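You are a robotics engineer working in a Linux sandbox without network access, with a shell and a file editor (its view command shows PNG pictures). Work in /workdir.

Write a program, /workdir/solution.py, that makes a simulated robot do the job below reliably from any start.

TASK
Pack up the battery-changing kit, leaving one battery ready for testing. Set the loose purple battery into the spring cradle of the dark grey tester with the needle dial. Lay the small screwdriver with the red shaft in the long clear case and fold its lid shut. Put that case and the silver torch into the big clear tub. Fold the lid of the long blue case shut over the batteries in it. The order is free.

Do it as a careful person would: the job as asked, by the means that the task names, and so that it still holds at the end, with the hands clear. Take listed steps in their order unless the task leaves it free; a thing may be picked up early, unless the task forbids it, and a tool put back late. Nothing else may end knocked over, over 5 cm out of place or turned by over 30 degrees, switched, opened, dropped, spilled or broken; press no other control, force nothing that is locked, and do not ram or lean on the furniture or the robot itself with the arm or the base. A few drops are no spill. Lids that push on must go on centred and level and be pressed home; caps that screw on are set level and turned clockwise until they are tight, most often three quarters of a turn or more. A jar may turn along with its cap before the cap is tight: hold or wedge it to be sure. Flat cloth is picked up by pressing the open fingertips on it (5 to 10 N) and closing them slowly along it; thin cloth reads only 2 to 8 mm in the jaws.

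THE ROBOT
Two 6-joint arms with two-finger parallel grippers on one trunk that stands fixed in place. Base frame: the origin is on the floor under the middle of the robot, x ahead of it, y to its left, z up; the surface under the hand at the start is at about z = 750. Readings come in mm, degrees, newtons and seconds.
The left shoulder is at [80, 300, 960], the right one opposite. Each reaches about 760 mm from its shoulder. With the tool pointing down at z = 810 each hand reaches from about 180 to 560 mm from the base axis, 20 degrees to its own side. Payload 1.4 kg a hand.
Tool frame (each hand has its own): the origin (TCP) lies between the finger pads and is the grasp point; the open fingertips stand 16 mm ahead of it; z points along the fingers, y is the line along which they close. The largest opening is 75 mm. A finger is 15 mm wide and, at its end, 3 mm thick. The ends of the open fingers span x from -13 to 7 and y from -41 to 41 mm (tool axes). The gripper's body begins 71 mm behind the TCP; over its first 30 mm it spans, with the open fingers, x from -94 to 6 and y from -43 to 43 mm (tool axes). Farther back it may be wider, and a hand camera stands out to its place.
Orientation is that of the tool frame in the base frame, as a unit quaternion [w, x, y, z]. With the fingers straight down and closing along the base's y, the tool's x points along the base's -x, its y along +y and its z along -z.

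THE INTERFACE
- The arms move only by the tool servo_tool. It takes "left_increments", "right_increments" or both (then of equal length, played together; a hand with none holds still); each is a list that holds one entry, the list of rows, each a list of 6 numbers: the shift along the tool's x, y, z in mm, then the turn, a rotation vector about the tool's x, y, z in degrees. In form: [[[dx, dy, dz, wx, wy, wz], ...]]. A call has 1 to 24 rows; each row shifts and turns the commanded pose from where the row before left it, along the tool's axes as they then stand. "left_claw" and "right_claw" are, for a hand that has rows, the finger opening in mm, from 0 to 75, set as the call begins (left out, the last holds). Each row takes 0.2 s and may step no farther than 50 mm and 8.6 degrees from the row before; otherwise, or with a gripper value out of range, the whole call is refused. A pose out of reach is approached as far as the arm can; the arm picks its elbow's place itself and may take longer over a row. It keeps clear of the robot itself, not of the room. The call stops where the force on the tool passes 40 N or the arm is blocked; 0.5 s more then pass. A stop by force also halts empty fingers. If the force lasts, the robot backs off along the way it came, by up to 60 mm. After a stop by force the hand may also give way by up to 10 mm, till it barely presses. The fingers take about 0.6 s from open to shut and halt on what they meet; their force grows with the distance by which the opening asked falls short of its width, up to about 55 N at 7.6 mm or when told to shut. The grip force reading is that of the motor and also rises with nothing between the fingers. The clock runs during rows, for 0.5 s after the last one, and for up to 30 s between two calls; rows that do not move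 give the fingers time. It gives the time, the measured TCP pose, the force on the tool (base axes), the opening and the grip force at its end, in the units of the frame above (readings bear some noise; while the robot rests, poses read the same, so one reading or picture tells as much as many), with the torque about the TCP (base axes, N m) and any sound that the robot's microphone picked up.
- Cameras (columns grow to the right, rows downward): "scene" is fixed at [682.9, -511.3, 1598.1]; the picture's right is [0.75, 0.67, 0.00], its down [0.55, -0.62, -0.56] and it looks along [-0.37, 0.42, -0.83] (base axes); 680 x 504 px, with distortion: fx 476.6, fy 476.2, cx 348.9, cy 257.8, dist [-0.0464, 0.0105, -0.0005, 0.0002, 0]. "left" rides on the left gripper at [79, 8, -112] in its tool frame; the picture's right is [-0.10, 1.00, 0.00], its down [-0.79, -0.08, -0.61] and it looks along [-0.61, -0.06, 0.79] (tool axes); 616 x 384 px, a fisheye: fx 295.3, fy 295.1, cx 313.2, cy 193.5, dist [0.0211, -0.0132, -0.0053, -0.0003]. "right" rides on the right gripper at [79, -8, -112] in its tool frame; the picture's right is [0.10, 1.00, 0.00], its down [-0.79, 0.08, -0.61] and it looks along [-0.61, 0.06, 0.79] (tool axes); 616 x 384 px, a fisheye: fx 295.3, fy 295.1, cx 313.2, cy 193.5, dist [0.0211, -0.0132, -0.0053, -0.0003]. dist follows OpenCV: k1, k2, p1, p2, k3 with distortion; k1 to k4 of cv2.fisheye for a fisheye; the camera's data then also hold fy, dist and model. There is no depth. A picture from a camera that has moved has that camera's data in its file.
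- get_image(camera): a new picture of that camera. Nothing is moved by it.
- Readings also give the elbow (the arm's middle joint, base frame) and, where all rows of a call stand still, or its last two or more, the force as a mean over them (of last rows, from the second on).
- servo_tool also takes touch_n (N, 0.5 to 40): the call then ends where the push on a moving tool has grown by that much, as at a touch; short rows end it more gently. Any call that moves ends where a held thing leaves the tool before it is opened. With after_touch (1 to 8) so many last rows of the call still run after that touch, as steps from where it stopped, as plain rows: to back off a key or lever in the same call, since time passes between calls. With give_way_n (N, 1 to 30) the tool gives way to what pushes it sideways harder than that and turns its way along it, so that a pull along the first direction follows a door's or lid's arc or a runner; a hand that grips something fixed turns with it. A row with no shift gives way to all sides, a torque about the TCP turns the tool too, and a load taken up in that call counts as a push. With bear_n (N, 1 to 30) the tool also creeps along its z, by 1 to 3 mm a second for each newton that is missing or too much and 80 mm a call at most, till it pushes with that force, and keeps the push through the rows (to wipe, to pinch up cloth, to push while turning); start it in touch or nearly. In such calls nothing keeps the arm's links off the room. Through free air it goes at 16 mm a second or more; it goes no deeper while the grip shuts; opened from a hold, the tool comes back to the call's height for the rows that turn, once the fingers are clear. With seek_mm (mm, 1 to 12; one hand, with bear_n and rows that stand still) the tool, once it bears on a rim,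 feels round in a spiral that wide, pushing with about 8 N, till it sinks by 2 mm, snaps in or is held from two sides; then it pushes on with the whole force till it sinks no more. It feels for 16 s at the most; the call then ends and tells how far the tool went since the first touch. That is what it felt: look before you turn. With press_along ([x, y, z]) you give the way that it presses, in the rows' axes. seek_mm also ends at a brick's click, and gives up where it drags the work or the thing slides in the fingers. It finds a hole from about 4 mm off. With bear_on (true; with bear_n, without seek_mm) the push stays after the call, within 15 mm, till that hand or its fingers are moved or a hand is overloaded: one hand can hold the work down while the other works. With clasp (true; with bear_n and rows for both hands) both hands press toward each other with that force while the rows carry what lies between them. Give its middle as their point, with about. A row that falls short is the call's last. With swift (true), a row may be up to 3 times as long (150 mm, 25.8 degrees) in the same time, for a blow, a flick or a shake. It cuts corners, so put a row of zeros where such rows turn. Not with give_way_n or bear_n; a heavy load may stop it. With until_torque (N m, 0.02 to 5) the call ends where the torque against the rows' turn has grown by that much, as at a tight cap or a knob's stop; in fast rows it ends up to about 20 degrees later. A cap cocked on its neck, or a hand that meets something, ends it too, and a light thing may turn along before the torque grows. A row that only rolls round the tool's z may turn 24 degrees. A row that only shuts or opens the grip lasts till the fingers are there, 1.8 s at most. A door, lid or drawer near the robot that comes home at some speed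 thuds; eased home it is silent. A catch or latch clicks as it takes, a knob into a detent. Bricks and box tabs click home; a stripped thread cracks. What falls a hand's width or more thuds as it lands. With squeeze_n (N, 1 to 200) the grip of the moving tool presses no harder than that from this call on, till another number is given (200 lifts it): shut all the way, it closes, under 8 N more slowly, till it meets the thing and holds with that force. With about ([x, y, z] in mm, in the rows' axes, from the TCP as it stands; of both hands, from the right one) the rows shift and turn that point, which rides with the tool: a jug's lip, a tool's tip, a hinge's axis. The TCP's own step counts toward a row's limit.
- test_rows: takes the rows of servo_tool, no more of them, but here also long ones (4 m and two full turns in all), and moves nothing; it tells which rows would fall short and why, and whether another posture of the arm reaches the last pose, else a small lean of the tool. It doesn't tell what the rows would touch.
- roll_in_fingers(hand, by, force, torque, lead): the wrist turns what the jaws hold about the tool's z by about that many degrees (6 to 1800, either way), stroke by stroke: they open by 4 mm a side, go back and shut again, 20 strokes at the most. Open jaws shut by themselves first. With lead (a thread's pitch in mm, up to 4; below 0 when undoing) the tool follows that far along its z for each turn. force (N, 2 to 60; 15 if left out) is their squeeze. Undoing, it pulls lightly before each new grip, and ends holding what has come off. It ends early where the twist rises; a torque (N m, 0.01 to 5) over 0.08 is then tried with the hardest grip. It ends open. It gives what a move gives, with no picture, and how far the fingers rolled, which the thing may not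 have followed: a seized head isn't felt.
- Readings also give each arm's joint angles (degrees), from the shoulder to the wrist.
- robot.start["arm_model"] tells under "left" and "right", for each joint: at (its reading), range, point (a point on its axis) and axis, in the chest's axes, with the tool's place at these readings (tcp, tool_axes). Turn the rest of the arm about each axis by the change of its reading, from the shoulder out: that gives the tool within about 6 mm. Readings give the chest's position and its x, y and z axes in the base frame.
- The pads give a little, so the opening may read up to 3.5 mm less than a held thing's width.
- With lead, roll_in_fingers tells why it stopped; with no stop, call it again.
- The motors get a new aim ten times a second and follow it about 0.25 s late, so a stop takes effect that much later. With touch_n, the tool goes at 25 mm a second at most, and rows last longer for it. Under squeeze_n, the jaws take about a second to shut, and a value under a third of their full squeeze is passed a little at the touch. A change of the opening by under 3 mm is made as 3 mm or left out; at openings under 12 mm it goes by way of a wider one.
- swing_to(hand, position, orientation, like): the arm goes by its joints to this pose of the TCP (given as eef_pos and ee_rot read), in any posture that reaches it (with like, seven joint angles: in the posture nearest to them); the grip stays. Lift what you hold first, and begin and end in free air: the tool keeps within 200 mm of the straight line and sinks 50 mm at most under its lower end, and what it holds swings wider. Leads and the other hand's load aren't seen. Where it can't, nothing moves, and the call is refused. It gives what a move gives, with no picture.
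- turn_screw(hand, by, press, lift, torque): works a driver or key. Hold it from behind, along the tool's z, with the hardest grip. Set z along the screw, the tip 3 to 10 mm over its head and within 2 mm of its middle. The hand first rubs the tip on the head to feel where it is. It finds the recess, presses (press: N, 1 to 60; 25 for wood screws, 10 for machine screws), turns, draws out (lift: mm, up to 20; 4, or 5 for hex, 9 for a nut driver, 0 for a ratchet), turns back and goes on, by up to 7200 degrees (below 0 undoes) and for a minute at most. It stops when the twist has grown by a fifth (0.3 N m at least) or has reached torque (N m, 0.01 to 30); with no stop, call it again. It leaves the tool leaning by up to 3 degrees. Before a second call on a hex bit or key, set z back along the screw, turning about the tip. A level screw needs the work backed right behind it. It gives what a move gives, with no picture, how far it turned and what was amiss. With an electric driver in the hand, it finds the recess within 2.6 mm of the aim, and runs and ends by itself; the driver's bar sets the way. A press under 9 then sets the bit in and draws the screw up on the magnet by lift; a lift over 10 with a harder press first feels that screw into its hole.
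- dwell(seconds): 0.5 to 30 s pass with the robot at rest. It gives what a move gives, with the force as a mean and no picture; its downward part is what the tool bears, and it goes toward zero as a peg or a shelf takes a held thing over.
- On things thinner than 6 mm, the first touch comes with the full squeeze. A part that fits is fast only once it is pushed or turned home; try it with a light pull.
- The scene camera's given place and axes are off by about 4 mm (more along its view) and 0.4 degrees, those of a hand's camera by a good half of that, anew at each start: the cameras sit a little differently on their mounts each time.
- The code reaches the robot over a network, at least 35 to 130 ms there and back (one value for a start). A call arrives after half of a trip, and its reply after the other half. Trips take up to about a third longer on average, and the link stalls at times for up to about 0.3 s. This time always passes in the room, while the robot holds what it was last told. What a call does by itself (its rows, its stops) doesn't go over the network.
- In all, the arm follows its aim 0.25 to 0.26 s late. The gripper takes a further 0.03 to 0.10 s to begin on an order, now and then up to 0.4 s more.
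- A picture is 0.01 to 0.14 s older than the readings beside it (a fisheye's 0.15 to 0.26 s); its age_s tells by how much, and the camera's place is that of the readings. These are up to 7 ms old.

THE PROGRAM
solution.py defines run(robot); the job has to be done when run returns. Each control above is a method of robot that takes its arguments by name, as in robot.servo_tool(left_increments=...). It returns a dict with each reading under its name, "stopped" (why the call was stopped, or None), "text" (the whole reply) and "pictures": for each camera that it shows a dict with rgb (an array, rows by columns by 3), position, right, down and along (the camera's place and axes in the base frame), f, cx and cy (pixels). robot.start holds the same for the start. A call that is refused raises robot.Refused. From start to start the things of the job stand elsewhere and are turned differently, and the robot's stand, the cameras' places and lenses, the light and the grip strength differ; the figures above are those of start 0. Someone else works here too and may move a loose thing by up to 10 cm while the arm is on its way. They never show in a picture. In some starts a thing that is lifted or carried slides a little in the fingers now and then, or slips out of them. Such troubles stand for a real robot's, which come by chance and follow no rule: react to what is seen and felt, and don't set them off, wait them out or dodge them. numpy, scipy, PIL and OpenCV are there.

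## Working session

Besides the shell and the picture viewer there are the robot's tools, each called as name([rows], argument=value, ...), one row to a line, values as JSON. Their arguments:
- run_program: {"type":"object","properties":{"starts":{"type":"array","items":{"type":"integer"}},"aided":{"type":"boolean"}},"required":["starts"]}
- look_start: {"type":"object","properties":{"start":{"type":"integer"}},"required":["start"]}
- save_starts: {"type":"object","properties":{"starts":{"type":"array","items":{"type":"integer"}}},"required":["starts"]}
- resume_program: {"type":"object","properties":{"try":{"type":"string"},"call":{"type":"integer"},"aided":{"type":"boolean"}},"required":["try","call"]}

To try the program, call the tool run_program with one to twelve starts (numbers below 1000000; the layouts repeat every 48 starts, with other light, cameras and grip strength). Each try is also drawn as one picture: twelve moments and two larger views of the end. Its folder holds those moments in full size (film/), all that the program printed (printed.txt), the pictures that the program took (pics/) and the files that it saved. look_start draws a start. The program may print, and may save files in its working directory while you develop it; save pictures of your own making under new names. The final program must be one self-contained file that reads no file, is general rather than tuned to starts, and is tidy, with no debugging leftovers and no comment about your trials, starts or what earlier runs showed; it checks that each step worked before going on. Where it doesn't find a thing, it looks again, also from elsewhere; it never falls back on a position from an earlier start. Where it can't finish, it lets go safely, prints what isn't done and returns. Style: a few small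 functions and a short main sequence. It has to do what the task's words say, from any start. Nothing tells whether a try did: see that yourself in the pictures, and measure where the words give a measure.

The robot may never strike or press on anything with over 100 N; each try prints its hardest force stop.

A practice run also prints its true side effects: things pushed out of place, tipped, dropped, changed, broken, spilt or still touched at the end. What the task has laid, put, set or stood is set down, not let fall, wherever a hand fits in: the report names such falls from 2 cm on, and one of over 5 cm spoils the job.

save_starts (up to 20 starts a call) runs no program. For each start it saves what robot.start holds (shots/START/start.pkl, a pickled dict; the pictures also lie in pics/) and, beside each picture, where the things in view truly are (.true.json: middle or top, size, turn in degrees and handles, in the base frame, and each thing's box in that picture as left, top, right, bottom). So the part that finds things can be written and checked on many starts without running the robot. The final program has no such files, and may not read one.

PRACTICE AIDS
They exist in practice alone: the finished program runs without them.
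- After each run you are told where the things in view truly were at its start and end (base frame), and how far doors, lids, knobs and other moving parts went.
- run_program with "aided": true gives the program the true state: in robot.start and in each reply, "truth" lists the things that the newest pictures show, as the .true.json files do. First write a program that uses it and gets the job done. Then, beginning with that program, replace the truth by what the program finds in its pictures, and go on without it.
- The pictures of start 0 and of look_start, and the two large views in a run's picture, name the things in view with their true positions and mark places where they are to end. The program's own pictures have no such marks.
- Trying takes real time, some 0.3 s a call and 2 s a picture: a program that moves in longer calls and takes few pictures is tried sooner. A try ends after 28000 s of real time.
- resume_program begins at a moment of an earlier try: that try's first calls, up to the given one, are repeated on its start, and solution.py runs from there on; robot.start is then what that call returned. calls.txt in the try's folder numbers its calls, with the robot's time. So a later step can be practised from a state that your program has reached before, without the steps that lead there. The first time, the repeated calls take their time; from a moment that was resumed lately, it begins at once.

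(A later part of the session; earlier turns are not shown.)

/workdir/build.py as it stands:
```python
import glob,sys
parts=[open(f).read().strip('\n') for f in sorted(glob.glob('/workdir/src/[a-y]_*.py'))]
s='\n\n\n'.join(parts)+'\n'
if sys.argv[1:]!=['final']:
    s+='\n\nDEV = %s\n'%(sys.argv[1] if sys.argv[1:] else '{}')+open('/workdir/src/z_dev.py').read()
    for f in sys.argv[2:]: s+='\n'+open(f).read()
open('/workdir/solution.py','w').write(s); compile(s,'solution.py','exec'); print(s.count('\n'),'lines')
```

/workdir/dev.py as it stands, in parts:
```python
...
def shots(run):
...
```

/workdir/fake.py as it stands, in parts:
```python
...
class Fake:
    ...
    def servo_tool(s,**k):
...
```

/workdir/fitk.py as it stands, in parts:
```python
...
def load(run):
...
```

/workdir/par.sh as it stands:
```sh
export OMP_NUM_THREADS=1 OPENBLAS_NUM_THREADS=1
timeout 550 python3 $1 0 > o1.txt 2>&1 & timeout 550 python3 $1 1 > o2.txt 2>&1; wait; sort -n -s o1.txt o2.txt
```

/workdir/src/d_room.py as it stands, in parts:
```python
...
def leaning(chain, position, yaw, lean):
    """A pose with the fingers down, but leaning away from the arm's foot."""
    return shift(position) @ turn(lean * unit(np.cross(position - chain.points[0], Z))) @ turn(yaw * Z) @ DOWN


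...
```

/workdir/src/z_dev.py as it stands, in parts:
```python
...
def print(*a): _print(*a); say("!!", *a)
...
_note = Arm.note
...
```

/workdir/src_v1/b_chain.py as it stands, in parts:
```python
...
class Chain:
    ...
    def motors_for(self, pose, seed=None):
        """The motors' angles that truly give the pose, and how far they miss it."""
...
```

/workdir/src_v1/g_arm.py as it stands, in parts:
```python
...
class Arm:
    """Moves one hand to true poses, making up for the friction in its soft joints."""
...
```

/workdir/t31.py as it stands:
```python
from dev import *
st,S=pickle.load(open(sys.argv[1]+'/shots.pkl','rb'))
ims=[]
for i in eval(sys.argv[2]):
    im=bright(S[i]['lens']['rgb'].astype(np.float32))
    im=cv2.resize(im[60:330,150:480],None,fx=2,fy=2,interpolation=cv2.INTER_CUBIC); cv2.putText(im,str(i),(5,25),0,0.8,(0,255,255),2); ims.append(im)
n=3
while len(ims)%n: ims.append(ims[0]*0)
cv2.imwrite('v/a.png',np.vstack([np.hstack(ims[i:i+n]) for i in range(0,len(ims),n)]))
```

```bash
cd /workdir; bash par.sh fake.py; python3 build.py "dict(states=1,watch=['tester cradle','tester cradle spring'])"
```

```text
0 ok ['screw:l', 'batte:l', 'batte:l', 'clear:l', 'clear:r', 'torch:r'] sim 36+192 calls 117 cpu 3.2
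load_battery: neither hand can take the battery to its place
stow_case: neither hand reaches into the tub
stow_torch: neither hand can take the torch to its place
load_battery: neither hand can take the battery to its place
stow_case: neither hand can take the clear case to its place
1 ok ['screw:l', 'batte:l', 'clear:l', 'torch:r'] sim 38+158 calls 93 cpu 1.8
2 ok ['screw:l', 'batte:l', 'batte:l', 'clear:l', 'clear:r', 'torch:r'] sim 36+197 calls 114 cpu 3.1
3 ok ['screw:l', 'batte:l', 'batte:l', 'clear:l', 'clear:r', 'torch:r'] sim 36+187 calls 112 cpu 2.7
4 [True, True, True, False, True, True] ['screw:r', 'clear:l', 'clear:r', 'torch:r'] sim 36+137 calls 81 cpu 2.4
5 ok ['screw:l', 'batte:l', 'clear:l', 'torch:l'] sim 38+136 calls 88 cpu 2.1
6 ok ['screw:l', 'batte:l', 'batte:l', 'clear:l', 'clear:r', 'torch:r'] sim 37+197 calls 117 cpu 3.2
7 ok ['screw:l', 'batte:l', 'batte:l', 'clear:l', 'torch:r'] sim 37+165 calls 102 cpu 2.7
8 ok ['screw:l', 'batte:l', 'clear:l', 'torch:r'] sim 38+146 calls 90 cpu 2.8
9 ok ['screw:l', 'batte:l', 'clear:l', 'torch:l'] sim 38+154 calls 95 cpu 2.0
10 ok ['screw:l', 'batte:l', 'batte:l', 'clear:l', 'clear:r', 'torch:r'] sim 36+189 calls 112 cpu 4.1
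11 ok ['screw:l', 'batte:l', 'clear:l', 'clear:r', 'torch:r'] sim 36+161 calls 101 cpu 3.0
12 ok ['screw:l', 'batte:l', 'clear:l', 'torch:r'] sim 36+147 calls 91 cpu 2.5
13 ok ['screw:l', 'batte:l', 'clear:l', 'clear:r', 'torch:r'] sim 36+171 calls 103 cpu 2.4
14 ok ['screw:l', 'batte:l', 'clear:l', 'clear:r', 'torch:r'] sim 36+169 calls 103 cpu 3.0
15 ok ['screw:l', 'batte:l', 'clear:l', 'clear:r', 'torch:r'] sim 36+167 calls 102 cpu 2.7
16 ok ['screw:l', 'batte:l', 'batte:l', 'clear:l', 'clear:r', 'torch:r'] sim 37+196 calls 115 cpu 3.6
17 ok ['screw:l', 'batte:l', 'clear:l', 'clear:r', 'torch:r'] sim 36+163 calls 100 cpu 2.4
18 ok ['screw:l', 'batte:l', 'clear:l', 'clear:r', 'torch:r'] sim 36+162 calls 101 cpu 2.7
19 ok ['screw:l', 'batte:l', 'clear:l', 'torch:l'] sim 37+134 calls 87 cpu 2.2
20 [True, True, True, True, False, False] ['screw:l', 'batte:l', 'batte:l'] sim 36+118 calls 77 cpu 2.5
21 ok ['screw:l', 'batte:l', 'batte:l', 'clear:l', 'torch:r'] sim 36+171 calls 104 cpu 4.0
22 ok ['screw:l', 'batte:l', 'batte:l', 'clear:r', 'torch:r'] sim 36+170 calls 102 cpu 2.1
23 ok ['screw:l', 'batte:l', 'batte:l', 'clear:l', 'clear:r', 'torch:r'] sim 36+185 calls 112 cpu 3.3
24 ok ['screw:l', 'batte:l', 'batte:l', 'clear:r', 'torch:r'] sim 36+166 calls 103 cpu 3.0
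25 ok ['screw:l', 'batte:l', 'batte:l', 'clear:r', 'clear:r', 'torch:r'] sim 36+186 calls 113 cpu 3.6
26 ok ['screw:l', 'batte:l', 'batte:l', 'clear:l', 'clear:r', 'torch:r'] sim 37+192 calls 113 cpu 3.0
27 ok ['screw:l', 'batte:l', 'clear:r', 'torch:r'] sim 36+146 calls 91 cpu 2.6
28 ok ['screw:l', 'batte:l', 'clear:l', 'clear:r', 'torch:r'] sim 37+166 calls 101 cpu 2.4
29 ok ['screw:l', 'batte:l', 'batte:l', 'clear:l', 'torch:l'] sim 38+160 calls 99 cpu 2.3
30 ok ['screw:l', 'batte:l', 'batte:l', 'clear:l', 'clear:r', 'torch:r'] sim 36+197 calls 117 cpu 3.9
31 ok ['screw:l', 'batte:l', 'batte:l', 'clear:l', 'clear:r', 'torch:r'] sim 38+191 calls 113 cpu 4.1
32 ok ['screw:r', 'batte:l', 'clear:l', 'clear:r', 'torch:r'] sim 36+173 calls 103 cpu 2.8
33 ok ['screw:l', 'batte:l', 'batte:l', 'clear:l', 'clear:r', 'torch:r'] sim 36+189 calls 113 cpu 3.1
34 ok ['screw:l', 'batte:l', 'batte:l', 'clear:l', 'torch:r'] sim 38+179 calls 106 cpu 3.2
35 ok ['screw:l', 'batte:l', 'batte:l', 'clear:l', 'clear:r', 'torch:r'] sim 37+190 calls 113 cpu 3.2
36 ok ['screw:l', 'batte:l', 'clear:l', 'clear:r', 'torch:r'] sim 36+173 calls 101 cpu 2.9
37 ok ['screw:l', 'batte:l', 'clear:l', 'clear:r', 'torch:r'] sim 37+172 calls 104 cpu 2.4
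38 ok ['screw:l', 'batte:l', 'clear:l', 'clear:r', 'torch:r'] sim 36+173 calls 103 cpu 2.5
39 ok ['screw:l', 'batte:l', 'clear:l', 'torch:l'] sim 38+143 calls 89 cpu 1.9
40 ok ['screw:l', 'batte:l', 'batte:l', 'clear:l', 'clear:r', 'torch:r'] sim 36+194 calls 114 cpu 3.8
41 ok ['screw:l', 'batte:l', 'batte:l', 'clear:l', 'clear:r', 'torch:r'] sim 37+203 calls 117 cpu 3.8
42 [True, True, True, False, False, True] ['screw:r', 'torch:r'] sim 36+93 calls 59 cpu 3.0
43 ok ['screw:l', 'batte:l', 'clear:l', 'torch:r'] sim 36+142 calls 89 cpu 2.0
44 ok ['screw:l', 'batte:l', 'clear:l', 'clear:r', 'torch:r'] sim 37+166 calls 103 cpu 2.5
45 ok ['screw:l', 'batte:l', 'batte:l', 'clear:l', 'clear:r', 'torch:r'] sim 36+188 calls 113 cpu 3.8
46 ok ['screw:l', 'batte:l', 'clear:l', 'torch:r'] sim 36+141 calls 90 cpu 2.1
47 ok ['screw:l', 'batte:l', 'batte:l', 'clear:l', 'clear:r', 'torch:r'] sim 37+193 calls 116 cpu 4.2
1514 lines
```

run_program(starts=[1,0], aided=true)

```text
start 1: the program ran to its end; ended at 254 s after 171 calls; force stops 0; side effects: none; picture: runs/012_start1/film.png
truly, at the start (base frame, mm): doubtful battery middle [548.0, 366.0, 757.0], turned 98.0 degrees; tester cradle top [554.0, 212.0, 760.0], turned -90.0 degrees; small screwdriver middle [232.0, 246.0, 757.0], turned 94.0 degrees; clear case top [366.0, 250.0, 754.0], turned 58.0 degrees; clear case lid middle [330.0, 273.0, 804.0], turned to 95.0 degrees (shut 0.0, open 95.0); clear case middle [366.0, 250.0, 759.0], turned 58.0 degrees; clear plastic tub middle [430.0, -5.0, 808.0], turned -90.0 degrees; torch middle [250.0, -3.0, 772.0], turned 90.0 degrees; blue case lid middle [433.0, -275.0, 808.0], turned to 90.0 degrees (shut 0.0, open 95.0); blue case middle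 [390.0, -275.0, 760.0], turned -90.0 degrees; new battery middle [403.0, -217.0, 761.0], turned 94.0 degrees; new battery middle [386.0, -211.0, 761.0], turned -91.0 degrees; new battery middle [370.0, -209.0, 761.0], turned -88.0 degrees; notebook middle [580.0, -430.0, 756.0], turned -6.0 degrees; remote control middle [562.0, 640.0, 763.0], turned -86.0 degrees; yellow duster middle [473.0, -692.0, 751.0], its own corners [[363.0, -599.0, 751.0], [378.0, -796.0, 752.0], [576.0, -781.0, 752.0], [561.0, -585.0, 752.0]], 100% lying open
truly, at the end (base frame, mm): doubtful battery middle [555.0, 205.0, 771.0], turned -82.0 degrees; tester cradle top [551.0, 206.0, 760.0], turned -87.0 degrees; small screwdriver middle [404.0, -3.0, 766.0], turned -179.0 degrees; clear case top [430.0, -27.0, 762.0], turned 0.0 degrees; clear case lid middle [430.0, -25.0, 783.0], turned to -0.0 degrees (shut 0.0, open 95.0); clear case middle [430.0, -27.0, 768.0], turned 0.0 degrees; clear plastic tub middle [430.0, -5.0, 808.0], turned -90.0 degrees; torch middle [225.0, 74.0, 772.0], turned 92.0 degrees; blue case lid middle [389.0, -275.0, 775.0], turned to -0.0 degrees (shut 0.0, open 95.0); yellow duster middle [473.0, -692.0, 751.0], its own corners [[363.0, -599.0, 751.0], [378.0, -796.0, 752.0], [576.0, -781.0, 752.0], [561.0, -585.0, 752.0]], 100% lying open; blue case middle [390.0, -275.0, 760.0], turned -90.0 degrees
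truly, parts that move: clear case lid turns from 0 (shut) to 95 (open) degrees: 95 at the start, -0 to 95.1 on the way, -0 at the end; blue case lid turns from 0 (shut) to 95 (open) degrees: 90 at the start, -0 to 90 on the way, -0 at the end; tester cradle spring slides from 0 (shut) to 6 (open) mm: -0 at the start, -0 to 2.5 on the way, 2.2 at the end; test button slides from 0 (shut) to 3 (open) mm: -0 at the start, -0 to -0 on the way, -0 at the end; reverse button slides from 0 (shut) to 2 (open) mm: -0 at the start, -0 to -0 on the way, -0 at the end; tester needle turns from -50 (shut) to 50 (open) degrees: -50 at the start, -50 to -50 on the way, -50 at the end; pink case lid turns from 0 (shut) to 95 (open) degrees: -0 at the start, -0 to -0 on the way, -0 at the end
load_battery: the battery does not sit in the cradle
load_battery: neither hand can take the battery to its place
load_battery: neither hand can take the battery to its place
stow_torch: the torch is not to be seen where it was
stow_torch: the jaws missed the torch
stow_torch: the right arm fell short of a pose
Traceback (most recent call last):
  File "solution.py", line 1510, in run
    else: _run(robot)
          ~~~~^^^^^^^
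  File "solution.py", line 1408, in run
    bench.use(None)
    ~~~~~~~~~^^^^^^
  File "solution.py", line 965, in use
    self.at_work.swing(self.PARKED)
    ~~~~~~~~~~~~~~~~~~^^^^^^^^^^^^^
  File "solution.py", line 863, in swing
    raise Trouble(f"the {self.side} arm fell short of a pose")
<run_path>.Trouble: the right arm fell short of a pose

start 0: the program ran to its end; ended at 354 s after 239 calls; force stops 0; side effects: none; picture: runs/012_start0/film.png
truly, at the start (base frame, mm): doubtful battery middle [603.0, 101.0, 757.0], turned -147.0 degrees; tester cradle top [604.0, 23.0, 760.0], turned -90.0 degrees; small screwdriver middle [365.0, -2.0, 757.0], turned -176.0 degrees; clear case top [434.0, 161.0, 754.0], turned -77.0 degrees; clear case lid middle [476.0, 171.0, 804.0], turned to 95.0 degrees (shut 0.0, open 95.0); clear case middle [434.0, 161.0, 759.0], turned -77.0 degrees; clear plastic tub middle [480.0, -194.0, 808.0], turned -90.0 degrees; torch middle [277.0, -273.0, 772.0], turned -105.0 degrees; blue case lid middle [483.0, -464.0, 808.0], turned to 90.0 degrees (shut 0.0, open 95.0); new battery middle [420.0, -398.0, 761.0], turned -88.0 degrees; new battery middle [436.0, -400.0, 761.0], turned -91.0 degrees; new battery middle [453.0, -406.0, 761.0], turned 94.0 degrees; blue case middle [440.0, -464.0, 760.0], turned -90.0 degrees; notebook middle [630.0, -480.0, 756.0], turned -6.0 degrees; test button middle [628.0, 26.0, 773.0], slid to -0.0 (shut 0.0, open 3.0); plush bee middle [717.0, 467.0, 778.0]
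truly, at the end (base frame, mm): doubtful battery middle [541.0, 116.0, 757.0], turned -101.0 degrees; tester cradle top [604.0, 23.0, 760.0], turned -90.0 degrees; small screwdriver middle [481.0, -170.0, 769.0], turned 0.0 degrees; clear case top [480.0, -175.0, 761.0], turned -179.0 degrees; clear case lid middle [480.0, -176.0, 781.0], turned to -0.0 degrees (shut 0.0, open 95.0); clear case middle [480.0, -176.0, 767.0], turned -179.0 degrees; clear plastic tub middle [480.0, -194.0, 808.0], turned -90.0 degrees; torch middle [480.0, -257.0, 776.0], turned 2.0 degrees; blue case lid middle [439.0, -464.0, 775.0], turned to -0.0 degrees (shut 0.0, open 95.0); blue case middle [440.0, -464.0, 760.0], turned -90.0 degrees; new battery middle [420.0, -398.0, 761.0], turned -88.0 degrees; new battery middle [436.0, -400.0, 761.0], turned -91.0 degrees; new battery middle [453.0, -406.0, 761.0], turned 94.0 degrees; yellow duster middle [523.0, -742.0, 751.0], its own corners [[413.0, -649.0, 751.0], [428.0, -846.0, 752.0], [626.0, -831.0, 752.0], [611.0, -635.0, 752.0]], 100% lying open
truly, parts that move: clear case lid turns from 0 (shut) to 95 (open) degrees: 95 at the start, -0 to 95 on the way, -0 at the end; blue case lid turns from 0 (shut) to 95 (open) degrees: 90 at the start, -0 to 90 on the way, -0 at the end; test button slides from 0 (shut) to 3 (open) mm: -0 at the start, -0 to -0 on the way, -0 at the end; reverse button slides from 0 (shut) to 2 (open) mm: -0 at the start, -0 to -0 on the way, -0 at the end; forward button slides from 0 (shut) to 2 (open) mm: -0 at the start, -0 to -0 on the way, -0 at the end; tester cradle spring slides from 0 (shut) to 6 (open) mm: -0 at the start, -0 to -0 on the way, -0 at the end; tester needle turns from -50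 (shut) to 50 (open) degrees: -50 at the start, -50 to -50 on the way, -50 at the end
load_battery: the battery has been moved
load_battery: the battery has been moved
load_battery: the battery has been moved
stow_torch: the torch is not to be seen where it was laid
stow_torch: the torch is nowhere to be seen
stow_torch: the torch is nowhere to be seen
```

```bash
cd /workdir; cat > lg.sh <<'E'
# compact log view: lg.sh run from to
sed -n "${2:-1},${3:-9999}p" runs/$1/log.txt | sed -E -e 's/tester cr/T/g; s/\.0\b//g; s/ +/ /g; s/\[ /[/g; s/ lag \[[^]]*\]//; s/ own \[[^]]*\]//; s/ [0-9.]+s$//; s/\. / /g; s/\.\]/]/g' | cut -c1-${W:-210}
E
bash lg.sh 012_start1 | grep -n "^==" ; bash lg.sh 012_start1 | awk '/== load_battery/,/== state stow_case/'
```

```text
22:== state shut_blue_case at call 25
23:== shut_blue_case t 38.5 call 25
39:== state stow_screwdriver at call 35
40:== stow_screwdriver t 62.4 call 35
81:== state shut_clear_case at call 62
82:== shut_clear_case t 101 call 62
99:== state load_battery at call 73
100:== load_battery t 118.2 call 73
164:== state stow_case at call 115
165:== stow_case t 168.6 call 115
200:== state stow_torch at call 138
201:== stow_torch t 201.7 call 138
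== load_battery t 118.2 call 73
 approach left battery holding None cost 0 goal (549.6 359.8 768.6) x [11.5 -92 -37.5] z [-4.7 37.2 -92.7]
 #74 t121.6 l (549.1 346.2 906.8) z [13.8 39.4 -90.9] F [-6.7 1.1 -1.8] gap 25.2 0 T [554, 212, 760] y-90 | T -0
 look 26 (#75) matches 217 0.3s T [554, 212, 760] y-90 T -0
 scene 27
 search ['TUB'] (429.4 -4.3 750) yaw -89.7 agree 0.84 vis 1 moved [3.3 4 0.7]
 search ['BATTERY'] (548.5 365.8 750) yaw 97.4 agree 0.76 vis 1 moved [-0.4 0.3 0.3]
 #77 t124.6 l (550.3 347.8 796.6) z [-4.8 36.7 -92.9] F [-3.1 -0.1 1.4] gap 25.2 0.1 T [554, 212, 760] y-90 | T -0
 look 28 (#78) matches 142 0.2s T [554, 212, 760] y-90 T -0
 search ['BATTERY'] (548.3 365.8 750) yaw 97.3 agree 0.73 vis 2 moved [-0.2 0 -0.2]
 #79 t125.7 l (549.6 347 797) z [-4.8 37.2 -92.7] F [9.5 -0.7 -0.7] gap 25.2 0.1 T [554, 212, 760] y-90 | T -0
 #80 t126.5 l (549.8 346.8 797.4) z [-5 36.9 -92.8] F [-5.5 -0.8 0.7] gap 25.2 0 T [554, 212, 760] y-90 | T -0
 settled [-0.5 -1.4 -0.2 -0.2 0.2 -0.3]
 #81 t128 l (549.8 360.4 768) z [-4.5 37 -92.8] F [0.4 -0.9 2.2] gap 25.2 0.2 T [554, 212, 760] y-90 | T -0
 #82 t128.9 l (547.3 359.5 765.8) z [-5.2 37.2 -92.7] F [9.1 0 -1 ] gap 25.2 0.5 T [554, 212, 760] y-90 | T -0
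 #83 t129.6 l (548.2 358.9 768.3) z [-5.3 37 -92.8] F [-8.7 -0.2 0.2] gap 25.2 0 T [554, 212, 760] y-90 | T -0
 settled [-0.8 -0.9 -0.3 -0 0.4 -0.2]
 #84 t131 l (548.7 359.3 769.2) z [-5.3 37.2 -92.7] F [-5.5 0.8 -0.6] gap 13 28 T [554, 212, 760] y-90 | T -0
 #85 t132.9 l (552.1 346 906.7) z [14.7 39.3 -90.8] F [2.8 0.1 -0.2] gap 13 27.4 T [554, 212, 760] y-90 | T -0 | inhand [2.3 -0.5 0.1] yaw 1 span 15/14
 approach left tester holding battery cost 5 goal (549.3 218.2 791.7) x [13.5 98.9 -5.1] z [30.1 -9 -94.9]
 #86 t138.3 l (529.9 238.6 910.5) z [29.5 -4.7 -95.4] F [2.5 -0.1 -1.1] gap 13 27.6 T [554, 212, 760] y-90 | T -0 | inhand [-4 1.7 -1.2] yaw 1 span 31/26
 #87 t139.9 l (538.6 219.4 915.2) z [29.9 -9.2 -95 ] F [4.7 -2 0.3] gap 13 27.9 T [554, 212, 760] y-90 | T -0 | inhand [-5.3 1 -1.3] yaw 1 span 34/28
 look 29 (#88) matches 222 0.3s T [554, 212, 760] y-90 T -0
 scene 30
 search ['TUB'] (429.5 -3.6 750) yaw -89.7 agree 0.75 vis 0.9 moved [3.4 4.8 0.7]
 search ['TESTER'] (552.8 211.3 750) yaw -90.7 agree 0.96 vis 1 moved [-0.3 0.5 0 ]
 #90 t142.4 l (538.8 221.9 819.7) z [29.9 -8.5 -95.1] F [1 -0.2 1.4] gap 13 27.3 T [554, 212, 760] y-90 | T -0 | inhand [-3.2 1.6 0.8] yaw 1 span 33/28
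 look 31 (#91) matches 198 0.2s T [554, 212, 760] y-90 T -0
 search ['TESTER'] (552.9 211.4 750) yaw -90.9 agree 0.96 vis 1.9 moved [0 0.1 -0.2]
 settled [0.5 0.9 -1.3 0 0 0.3]
 #92 t144.1 l (547.3 218.8 794.6) z [29 -8.9 -95.3] F [-2.6 0.6 1.5] gap 13 27.5 T [554, 212, 760] y-90 | T -0 | inhand [-3.1 1.9 -0.2] yaw 0 span 34/28
 #93 t144.8 l (549.7 220.7 796.4) z [30.1 -8.9 -94.9] F [4.6 -0.8 -0.7] gap 13 27.3 T [554, 212, 760] y-90 | T -0 | inhand [-1.1 1.3 -0.2] yaw -0 span 34/28
 #94 t145.6 l (546.2 218.6 793.9) z [29.4 -9 -95.1] F [-0.6 0 -1.1] gap 13 27.7 T [554, 212, 760] y-90 | T -0 | inhand [-3.2 1.8 -0.5] yaw 0 span 34/28
 #95 t146.3 l (546.5 220.3 794.8) z [29.5 -8.6 -95.2] F [-1.6 0.6 -2.5] gap 13 27.7 T [554, 212, 760] y-90 | T -0 | inhand [-2.5 1.6 -0.1] yaw 1 span 34/28
 #96 t147.1 l (549.3 219.6 798.9) z [30 -9.5 -94.9] F [-0.1 -0.4 -3.2] gap 13 27.5 T [554, 212, 760] y-90 | T -0 | inhand [-1.4 1.9 0 ] yaw 0 span 34/28
 settled [0.2 0.6 1.2 -0.2 -0 -0.2]
 #97 t148.2 l (548.2 217.7 790.1) z [30.1 -9.2 -94.9] F [-3 1 1.1] gap 13 27.7 T [554, 212, 760] y-90 | T -0 | inhand [-3.4 2 0.1] yaw 1 span 33/28
 settled [-0.4 -0.2 -0.9 -0.1 -0.1 -0 ]
 #98 t149.4 l (547.9 210.3 788.9) z [29.4 -9.5 -95.1] F [-6.1 2.4 1.6] gap 13 27 T [554, 212, 760] y-90 | T -0 | inhand [-4.5 2 -1 ] yaw 0 span 33/28
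 #99 t151.7 l (553.6 214 786.3) z [31.3 -39.6 -86.3] F [3.7 -0.7 1.2] gap 13 27.1 T [555, 208, 760] y-89 | T 1.8 | inhand [0.3 1.6 0.5] yaw -0 span 21/15
 #100 t152.7 l (553.3 211.8 785.7) z [31 -39.6 -86.4] F [0.5 0.5 0.2] gap 13 27.9 T [556, 208, 760] y-89 | T 1.8
 #101 t153.9 l (553.3 211.6 785.9) z [31.1 -39.6 -86.4] F [1.8 -0.9 -0.1] gap 19 0 T [557, 208, 760] y-89 | T 1.6
 #102 t155.9 l (543.7 224.8 810.8) z [31.3 -39.3 -86.5] F [4.2 -0.9 -1.6] gap 19 0.1 T [557, 208, 760] y-89 | T 1.7
 look 32 (#103) matches 133 0.2s T [557, 208, 760] y-89 T 1.7
 search ['TESTER'] (555.7 207.7 750) yaw -89.7 agree 0.82 vis 1 moved [2.8 -3.7 1.2]
 #104 t158.1 l (541.1 223.7 809.4) z [30.4 -39.1 -86.8] F [2.2 -0.7 -2.1] gap 0 33.6 T [557, 208, 760] y-89 | T 1.7
 #105 t159.1 l (548.7 220 796.6) z [30 -39.3 -86.9] F [-6 1.6 2 ] gap 0 33 T [557, 208, 760] y-89 | T 1.7
 #106 t159.8 l (553.6 219.5 801.4) z [31.1 -39 -86.7] F [1 1.3 0.1] gap 0 33.7 T [557, 208, 760] y-89 | T 1.7
 #107 t160.6 l (551.7 220.5 798.6) z [30.7 -39.1 -86.7] F [2.1 -0.9 0.1] gap 0 33.6 T [557, 208, 760] y-89 | T 1.7
 #108 t161.3 l (550.8 220.7 798.2) z [30.6 -38.9 -86.9] F [2.1 -0.2 -0.9] gap 0 33.1 T [557, 208, 760] y-89 | T 1.7
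 #109 t162.1 l (549.7 218.8 798.1) z [29.7 -39.1 -87.1] F [-1.1 -0.4 -1.5] gap 0 33 T [557, 208, 760] y-89 | T 1.7
 settled [-1 0.6 -1.4 0.2 0.3 -0.2]
 #110 t163 l (554.1 221 795.8) z [31.2 -39.1 -86.6] F [0.1 0 1.4] gap 0 33.2 T [557, 208, 760] y-89 | T 1.7
 #111 t163.9 l (553.4 218.5 791.4) z [31.6 -39.2 -86.4] F [-0.1 0 3.9] gap 0 32.9 T [557, 207, 760] y-88 | T 2.2
 #112 t164.9 l (557.7 221.4 787.4) z [32.8 -39.4 -85.9] F [-1.3 0.1 2.7] gap 0 33.2 T [556, 206, 760] y-88 | T 2.5
 #113 t166.4 l (550 218.8 809.4) z [30.3 -38.9 -87 ] F [1.1 0.7 -2.7] gap 0 33.3 T [551, 206, 760] y-87 | T 2.2
 #114 t168.6 l (539.7 220.4 914.3) z [30 -9.1 -95 ] F [-3.2 1.1 -2 ] gap 74.9 0.1 T [551, 206, 760] y-87 | T 2.2
 look 33 (#115) matches 266 0.3s T [551, 206, 760] y-87 T 2.2
 search ['TESTER'] (550 204.5 750) yaw -87.6 agree 0.86 vis 1 moved [-5.7 -3.2 2.1]
 search ['BATTERY'] (554.5 199.9 760) yaw -82.3 agree 0.81 vis 1 moved [4.4 -3.6 5.3]
 seat -0.04839890702305638 [4.4 -3.6 0 0 0 5.3]
!! load_battery: the battery does not sit in the cradle
!! load_battery: neither hand can take the battery to its place
!! load_battery: neither hand can take the battery to its place
== state stow_case at call 115
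```

```bash
cd /workdir; python3 t31.py runs/012_start1 "[31,32,33]"; python3 - <<'E'
import pickle
st,S=pickle.load(open('/workdir/runs/012_start1/shots.pkl','rb'))
for i in range(31,34):
  for t in S[i]['truth']:
    if 'doubt' in t['name'] or 'cradle' in t['name']: print(i,t)
E
```

```text
31 {'name': 'doubtful battery', 'centre': [544.0, 222.0, 809.0], 'size': [50.0, 14.0, 14.0], 'yaw': -90.0, 'tilt': 32, 'foot_top_z': [792.0, 825.0]}
31 {'name': 'tester cradle', 'top': [554.0, 212.0, 760.0], 'size': [52.0, 16.0], 'yaw': -90.0}
31 {'name': 'tester cradle spring', 'centre': [554.0, 237.0, 767.0], 'moves': 'slides', 'axis': [0.0, 1.0, 0.0], 'now': -0.0, 'shut_open': [0.0, 6.0]}
32 {'name': 'doubtful battery', 'centre': [559.0, 207.0, 775.0], 'size': [50.0, 14.0, 14.0], 'yaw': -90.0, 'tilt': 37, 'foot_top_z': [765.0, 786.0]}
32 {'name': 'tester cradle', 'top': [557.0, 208.0, 760.0], 'size': [52.0, 16.0], 'yaw': -89.0}
32 {'name': 'tester cradle spring', 'centre': [556.0, 235.0, 767.0], 'moves': 'slides', 'axis': [-0.02, 1.0, 0.0], 'now': 1.7, 'shut_open': [0.0, 6.0]}
33 {'name': 'doubtful battery', 'centre': [555.0, 205.0, 771.0], 'size': [50.0, 14.0, 14.0], 'yaw': -82.0, 'tilt': 9, 'foot_top_z': [760.0, 782.0]}
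33 {'name': 'tester cradle', 'top': [551.0, 206.0, 760.0], 'size': [52.0, 16.0], 'yaw': -87.0}
33 {'name': 'tester cradle spring', 'centre': [550.0, 232.0, 767.0], 'moves': 'slides', 'axis': [-0.06, 1.0, 0.0], 'now': 2.2, 'shut_open': [0.0, 6.0]}
```

View /workdir/v/a.png

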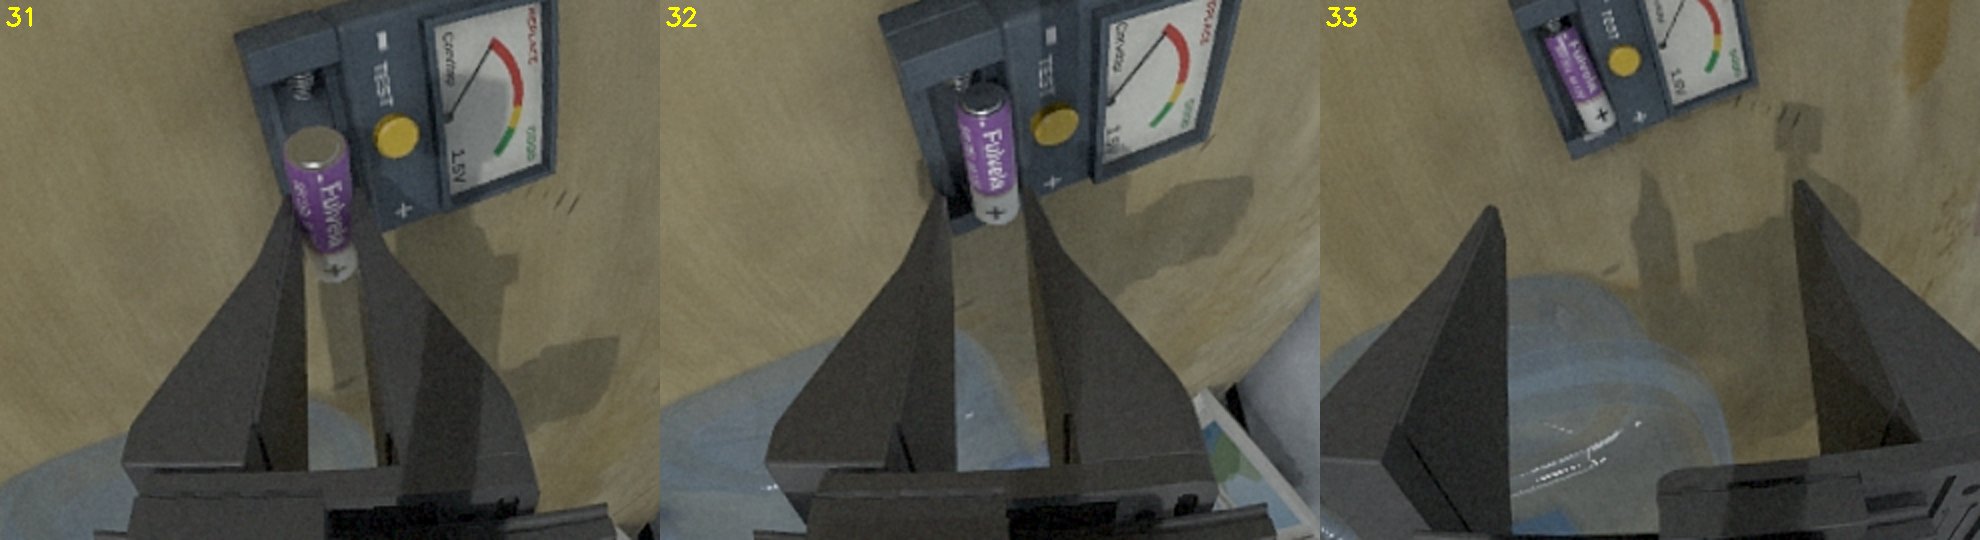

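```bash
cd /workdir; cat > e3.py <<'E'
def run(robot):
    arm = Arm(robot, "right"); R = []
    def go(q, n=1, tag="", **k):
        rows = arm.rows(arm.aim, q) + [[0.0] * 6] * (n - 1)
        rep = robot.servo_tool(right_increments=[rows], **k); _note(arm, rep); arm.aim = q
        R.append(dict(aim=q, mot=arm.motors, tag=tag, rep={k: v for k, v in rep.items() if k != "pictures"}))
    def at(z, lean=20): return arm.chain.motors_for(leaning(arm.chain, np.array([380, -480, z]), -30, lean))[0]
    go(at(850), 2, right_claw=0.0); go(at(790), 2, "free"); go(at(735), 2, "press")
    rng = np.random.default_rng(0); B = at(730)
    for i in range(24): go(B + rng.uniform(-1, 1, 6) * [1.2, 2, 2.5, 3, 4, 0], 2, "press")
    def probe(tag):
        go(at(830), 2); go(at(830) + 6, 3, tag + "+"); go(at(830) - [0,6,6,6,6,6], 3, tag + "-"); go(at(830), 2); go(at(790), 2)
    probe("base")
    go(at(700), 1, "touch", touch_n=6); arm.aim = arm.motors; go(arm.aim, 3, "after"); probe("aftertouch")
    pickle.dump(R, open("ramps.pkl", "wb"))
E
python3 build.py "{}" e3.py; bash lg.sh 012_start1 | awk '/== stow_case/,/^end/' | sed -e 's/T \[[^]]*\] y-*[0-9]* *|* *T* *[0-9.-]*//'
```

```text
1530 lines
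== stow_case t 168.6 call 115
 approach left clear case holding None cost 0 goal (379.9 270.4 771.9) x [-52.3 -83 -19.1] z [10.2 16.1 -98.2]
 #116 t177.6 l (375.9 266.7 906) z [9.8 16.8 -98.1] F [3.6 -1.3 0.2] gap 74.9 0 
 look 34 (#117) matches 343 0.3s 
 scene 35
 search ['TUB'] (429.2 -4.5 750) yaw -89.6 agree 0.84 vis 1.1 moved [3.1 3.9 0.8]
 search ['CLEAR_SHUT'] (366.5 249.2 750) yaw 57.4 agree 0.85 vis 0.6 moved [-0.3 -0.5 -0.3]
 #119 t180.6 l (375.1 264.3 800.7) z [10.1 16.2 -98.2] F [-0.6 0.3 1.5] gap 74.9 0.2 
 look 36 (#120) matches 130 0.2s 
 search ['CLEAR_SHUT'] (366.5 249.4 750) yaw 57.6 agree 0.82 vis 1.2 moved [-0 0.2 0.1]
 #121 t181.7 l (376.4 265.3 802.8) z [10.4 16 -98.2] F [5.9 -1.5 -1.8] gap 74.9 0.1 
 settled [-0.2 -0.1 -0.9 -0 -0 -0.1]
 #122 t183.1 l (378.1 270.3 770) z [9.5 16.4 -98.2] F [-1.7 -1.2 2.6] gap 74.9 0 
 #123 t183.8 l (379 270.3 770.5) z [10 16.1 -98.2] F [-1.6 -0.9 -0.7] gap 74.9 0.1 
 #124 t184.6 l (379.4 269.1 771.3) z [10.3 16.7 -98.1] F [3.4 -0.9 -3.8] gap 74.9 0.1 
 settled [-0.2 -0.9 -0.6 0.4 0 -0.3]
 #125 t185.9 l (379.6 269.5 771.8) z [10.2 16.4 -98.1] F [-0.8 0.3 0 ] gap 67.6 28.7 
 #126 t187.9 l (375.8 264.9 904.9) z [10.2 16 -98.2] F [-0.4 0.5 -2.9] gap 67.6 29.8  | inhand [1.7 0 0.3] yaw 1 span 20/27
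 approach left tub holding clear case cost 2.8 goal (449.9 -31.1 784.3) x [-98.1 -2.7 -19 ] z [19.2 -17.2 -96.6]
 #127 t190.9 l (443.4 -27.1 934.3) z [33.9 -29.6 -89.3] F [-4 3.5 -1.7] gap 67.6 29.2  | inhand [5.7 2.2 2 ] yaw 1 span 74/79
 look 37 (#128) matches 26 0.2s 
 scene 38
 search ['TUB'] (427.9 -5.2 750) yaw -90.3 agree 0.77 vis 1 moved [1.9 3.2 0.1]
 #130 t193.6 l (445.4 -20 811.8) z [19.3 -16.1 -96.8] F [-0.3 1.4 -0.4] gap 67.6 29.8  | inhand [1.6 -0.3 1.3] yaw 0 span 30/37
 #131 t194.3 l (444.6 -22.4 813.6) z [18.9 -16.7 -96.8] F [-5.2 3.6 -0.1] gap 67.6 29.1  | inhand [3.4 1.3 0.7] yaw 0 span 30/38
 #132 t195.1 l (445.3 -23.1 813.6) z [19 -17.1 -96.7] F [0.7 -0.5 -1.2] gap 67.6 29.2  | inhand [2.7 1 0.6] yaw 0 span 31/38
 settled [-0.4 -0.6 -1.8 0 0.1 -0.2]
 #133 t196.4 l (448.3 -27.2 780.4) z [18.4 -16.6 -96.9] F [-7.5 6.4 0.3] gap 67.6 29.5  | inhand [3.7 1.7 1.9] yaw 1 span 31/39
 #134 t197.3 l (453.9 -27.3 785.3) z [19.4 -17 -96.6] F [1 -1.2 0.2] gap 67.6 29.6  | inhand [2 -0.6 0.7] yaw -0 span 31/37
 settled [1.1 -0.3 0.6 0 0.1 0.3]
 #135 t198.2 l (451.3 -28.7 783.3) z [19 -16.8 -96.7] F [-1.5 1.6 -0.1] gap 67.6 29.3 
 #136 t199.2 l (451.2 -28.8 783.5) z [19.1 -16.8 -96.7] F [-3.9 3.1 0.3] gap 74.9 0.1 
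 #137 t201.7 l (442.6 -27.9 934.3) z [34.1 -30.1 -89 ] F [2 0.1 -0.7] gap 74.9 0 
 look 39 (#138) matches 45 0.2s 
 search ['CLEAR_SHUT'] (429.7 -26.5 757) yaw -0.5 agree 0.75 vis 0.5 moved [0.7 3.1 -0.5]
== state stow_torch at call 138
== stow_torch t 201.7 call 138
 approach right torch holding None cost 1.4 goal (247.7 -24.8 770.5) x [0.6 -100 0 ] z [20.8 0.1 -97.8]
 #139 t207.5 l (186.9 610.9 932.4) z [2.8 5.9 -99.8] F [3.3 6.2 1 ] gap 74.9 0 
 #140 t208.7 l (175 610.7 933.1) z [2.2 5.3 -99.8] F [1.3 2.3 0.3] gap 74.9 0.1 
 #141 t214 r (239.9 -23.8 911.6) z [20.7 0.2 -97.8] F [2.7 4 1.1] gap 46.5 0 
 look 40 (#142) matches 10 0.2s 
 scene 41
 search ['TUB'] (427 -6.1 750) yaw -88.8 agree 0.72 vis 1.7 moved [-1 -0.9 1.5]
 search ['TORCH'] (248.1 -3 750) yaw 90.8 agree 0.63 vis 1 moved [-0.1 1.8 0.5]
 #144 t216.9 r (239.2 -27 800.1) z [20.5 -0.7 -97.9] F [0 -0.4 1.5] gap 46.5 0 
 look 42 (#145) matches 0 0.2s 
 search ['TORCH'] (248.1 -2.8 750) yaw 90.9 agree 0.35 vis 1.8 moved [0 0.2 0.1]
!! stow_torch: the torch is not to be seen where it was
 #146 t219.9 r (242.2 -27.5 910.2) z [20.8 -0.6 -97.8] F [-1.1 -1 -2.8] gap 46.5 0 
 #147 t223.2 r (237.3 -54.1 964.9) z [-22.1 -3.5 -97.5] F [-3 -2.7 -2.1] gap 74.9 0.1 
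 look 43 (#148) matches 210 0.2s 
 #149 t226.3 r (455.4 -170.7 949.3) z [14.1 -15.4 -97.8] F [-6.2 -3.1 -1.5] gap 74.9 0 
 look 44 (#150) matches 351 0.3s 
 scene 45
 search ['TORCH'] (223 72.4 750) yaw 92.5 agree 0.57 vis 2.3 moved [-25.1 75.4 1.7]
 approach right torch holding None cost 0.1 goal (223.9 52.4 770) x [4.4 -99.9 0 ] z [0 0 -100]
 #152 t230.4 r (222.2 52.3 905) z [-0.4 0.1 -100 ] F [0.8 3.3 -0.4] gap 46 0 
 look 46 (#153) matches 61 0.2s 
 scene 47
 search ['TUB'] (426.5 -6.1 750) yaw -87.4 agree 0.61 vis 1.4 moved [-1.5 -1 2.9]
 search ['TORCH'] (223.1 72.5 750) yaw 92 agree 0.79 vis 1 moved [0.2 0.2 -0.6]
 #155 t232.9 r (222.4 53 814.1) z [0 0 -100] F [0.1 -1.2 1.4] gap 46 0 right hand out of reach, approached as far as the arm can: row 6 (row 6: the arm would meet the robot's body; short by 12 mm and 0 degrees)
 look 48 (#156) matches 7 0.2s 
 search ['TORCH'] (223.2 72.1 750) yaw 91.8 agree 0.62 vis 1.9 moved [0 -0.4 -0.1]
 #157 t234.1 r (222.8 52.1 813.3) z [-0.1 0.2 -100 ] F [1.3 0.1 1.8] gap 46 0 right hand out of reach, approached as far as the arm can: row 1 (row 1: the arm would meet the robot's body; short by 7 mm and 1 de
 #158 t234.8 r (222.6 51.9 812.6) z [-0 0.2 -100 ] F [-0.2 0.2 1.5] gap 46 0 
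 #159 t235.6 r (223 51.6 812.5) z [-0.2 0.1 -100 ] F [-0.2 -0.8 0.5] gap 46 0.1 
 #160 t236.3 r (222.7 51.7 812.3) z [-0.2 0.1 -100 ] F [-1.1 -0.7 0.6] gap 46 0 
 settled [0 -0.9 10.3 0 0.1 -0.1]
 #161 t237.5 r (223.3 49.5 810.6) z [-0.2 -0.2 -100 ] F [-0.9 -0.8 1.3] gap 46 0 right hand out of reach, approached as far as the arm can: row 3 (row 3: the arm would meet the robot's body; short by 7 mm and 0
 #162 t238.2 r (223.3 49.5 810.6) z [-0.2 -0.2 -100 ] F [-1.3 -2.9 0.4] gap 46 0.1 
 #163 t238.9 r (223.3 49.5 810.5) z [-0.2 -0.2 -100 ] F [-1.2 -2.5 0.2] gap 46 0.1 
 #164 t239.7 r (223.3 49.5 810.5) z [-0.3 -0.3 -100 ] F [-1 -1.3 1.4] gap 46 0.1 
 #165 t240.4 r (223.3 49.5 810.5) z [-0.3 -0.3 -100 ] F [-1.3 -1.8 1.3] gap 46 0.1 
 settled [-0.5 -2.6 40.5 -0.2 0.2 -0.1]
 #166 t243 r (223.9 49.3 809.1) z [-0.3 -0.6 -100 ] F [-0.2 0.2 -0.1] gap 0 10.9 
 #167 t244.2 r (224 49 809) z [-0.2 -0.8 -100 ] F [-0.9 -1.4 0.6] gap 45.5 0.1 
!! stow_torch: the jaws missed the torch
 #168 t245.9 r (230.2 52.4 953.2) z [0.2 1 -100 ] F [-0.7 -0.1 -1.8] gap 45.5 0.1 
 #169 t251.5 r (193.3 -585.9 962.5) z [-3.5 8.3 -99.6] F [2.5 -7.3 1.7] gap 45.5 0.1 
 #170 t252.4 r (193.5 -585.5 962.5) z [-3.4 8.5 -99.6] F [0.2 -3.5 1.9] gap 45.5 0 
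!! stow_torch: the right arm fell short of a pose
 #171 t254 r (191.8 -586.5 965.1) z [-3 8.3 -99.6] F [2.7 -3.2 1.1] gap 45.5 0 
!! Traceback (most recent call last):
 File "solution.py", line 1510, in run
 else: _run(robot)
 ~~~~^^^^^^^
 File "solution.py", line 1408, in run
 bench.use(None)
 ~~~~~~~~~^^^^^^
 File "solution.py", line 965, in use
 self.at_work.swing(self.PARKED)
 ~~~~~~~~~~~~~~~~~~^^^^^^^^^^^^^
 File "solution.py", line 863, in swing
 raise Trouble(f"the {self.side} arm fell short of a pose")
<run_path>.Trouble: the right arm fell short of a pose

end t 254 cpu 27.860339243
```

run_program(starts=[1], aided=true)

```text
start 1: the program ran to its end; ended at 47 s after 39 calls; force stops 0; side effects: none; picture: runs/013_start1/film.png
truly, at the start (base frame, mm): doubtful battery middle [548.0, 366.0, 757.0], turned 98.0 degrees; tester cradle top [554.0, 212.0, 760.0], turned -90.0 degrees; small screwdriver middle [232.0, 246.0, 757.0], turned 94.0 degrees; clear case top [366.0, 250.0, 754.0], turned 58.0 degrees; clear case lid middle [330.0, 273.0, 804.0], turned to 95.0 degrees (shut 0.0, open 95.0); clear case middle [366.0, 250.0, 759.0], turned 58.0 degrees; clear plastic tub middle [430.0, -5.0, 808.0], turned -90.0 degrees; torch middle [250.0, -3.0, 772.0], turned 90.0 degrees; blue case lid middle [433.0, -275.0, 808.0], turned to 90.0 degrees (shut 0.0, open 95.0); blue case middle [390.0, -275.0, 760.0], turned -90.0 degrees; new battery middle [403.0, -217.0, 761.0], turned 94.0 degrees; new battery middle [386.0, -211.0, 761.0], turned -91.0 degrees; new battery middle [370.0, -209.0, 761.0], turned -88.0 degrees; notebook middle [580.0, -430.0, 756.0], turned -6.0 degrees; remote control middle [562.0, 640.0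, 763.0], turned -86.0 degrees; yellow duster middle [473.0, -692.0, 751.0], its own corners [[363.0, -599.0, 751.0], [378.0, -796.0, 752.0], [576.0, -781.0, 752.0], [561.0, -585.0, 752.0]], 100% lying open
truly, at the end (base frame, mm): doubtful battery middle [548.0, 366.0, 757.0], turned 98.0 degrees; tester cradle top [554.0, 212.0, 760.0], turned -90.0 degrees; small screwdriver middle [232.0, 246.0, 757.0], turned 94.0 degrees; clear case top [366.0, 250.0, 754.0], turned 58.0 degrees; clear case lid middle [330.0, 273.0, 804.0], turned to 95.0 degrees (shut 0.0, open 95.0); clear case middle [366.0, 250.0, 759.0], turned 58.0 degrees; clear plastic tub middle [430.0, -5.0, 808.0], turned -90.0 degrees; torch middle [250.0, -3.0, 772.0], turned 90.0 degrees; blue case lid middle [433.0, -275.0, 808.0], turned to 90.0 degrees (shut 0.0, open 95.0); blue case middle [390.0, -275.0, 760.0], turned -90.0 degrees; notebook middle [580.0, -430.0, 756.0], turned -6.0 degrees; yellow duster middle [473.0, -692.0, 751.0], its own corners [[363.0, -599.0, 751.0], [378.0, -796.0, 752.0], [576.0, -781.0, 752.0], [561.0, -585.0, 752.0]], 100% lying open; new battery middle [403.0, -217.0, 761.0], turned 94.0 degrees; new battery middle [386.0, -211.0, 761.0], turned -91.0 degrees; new battery middle [370.0, -209.0, 761.0], turned -88.0 degrees; remote control middle [562.0, 640.0, 763.0], turned -86.0 degrees
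truly, parts that move: clear case lid turns from 0 (shut) to 95 (open) degrees: 95 at the start, 95 to 95 on the way, 95 at the end; blue case lid turns from 0 (shut) to 95 (open) degrees: 90 at the start, 90 to 90 on the way, 90 at the end
```

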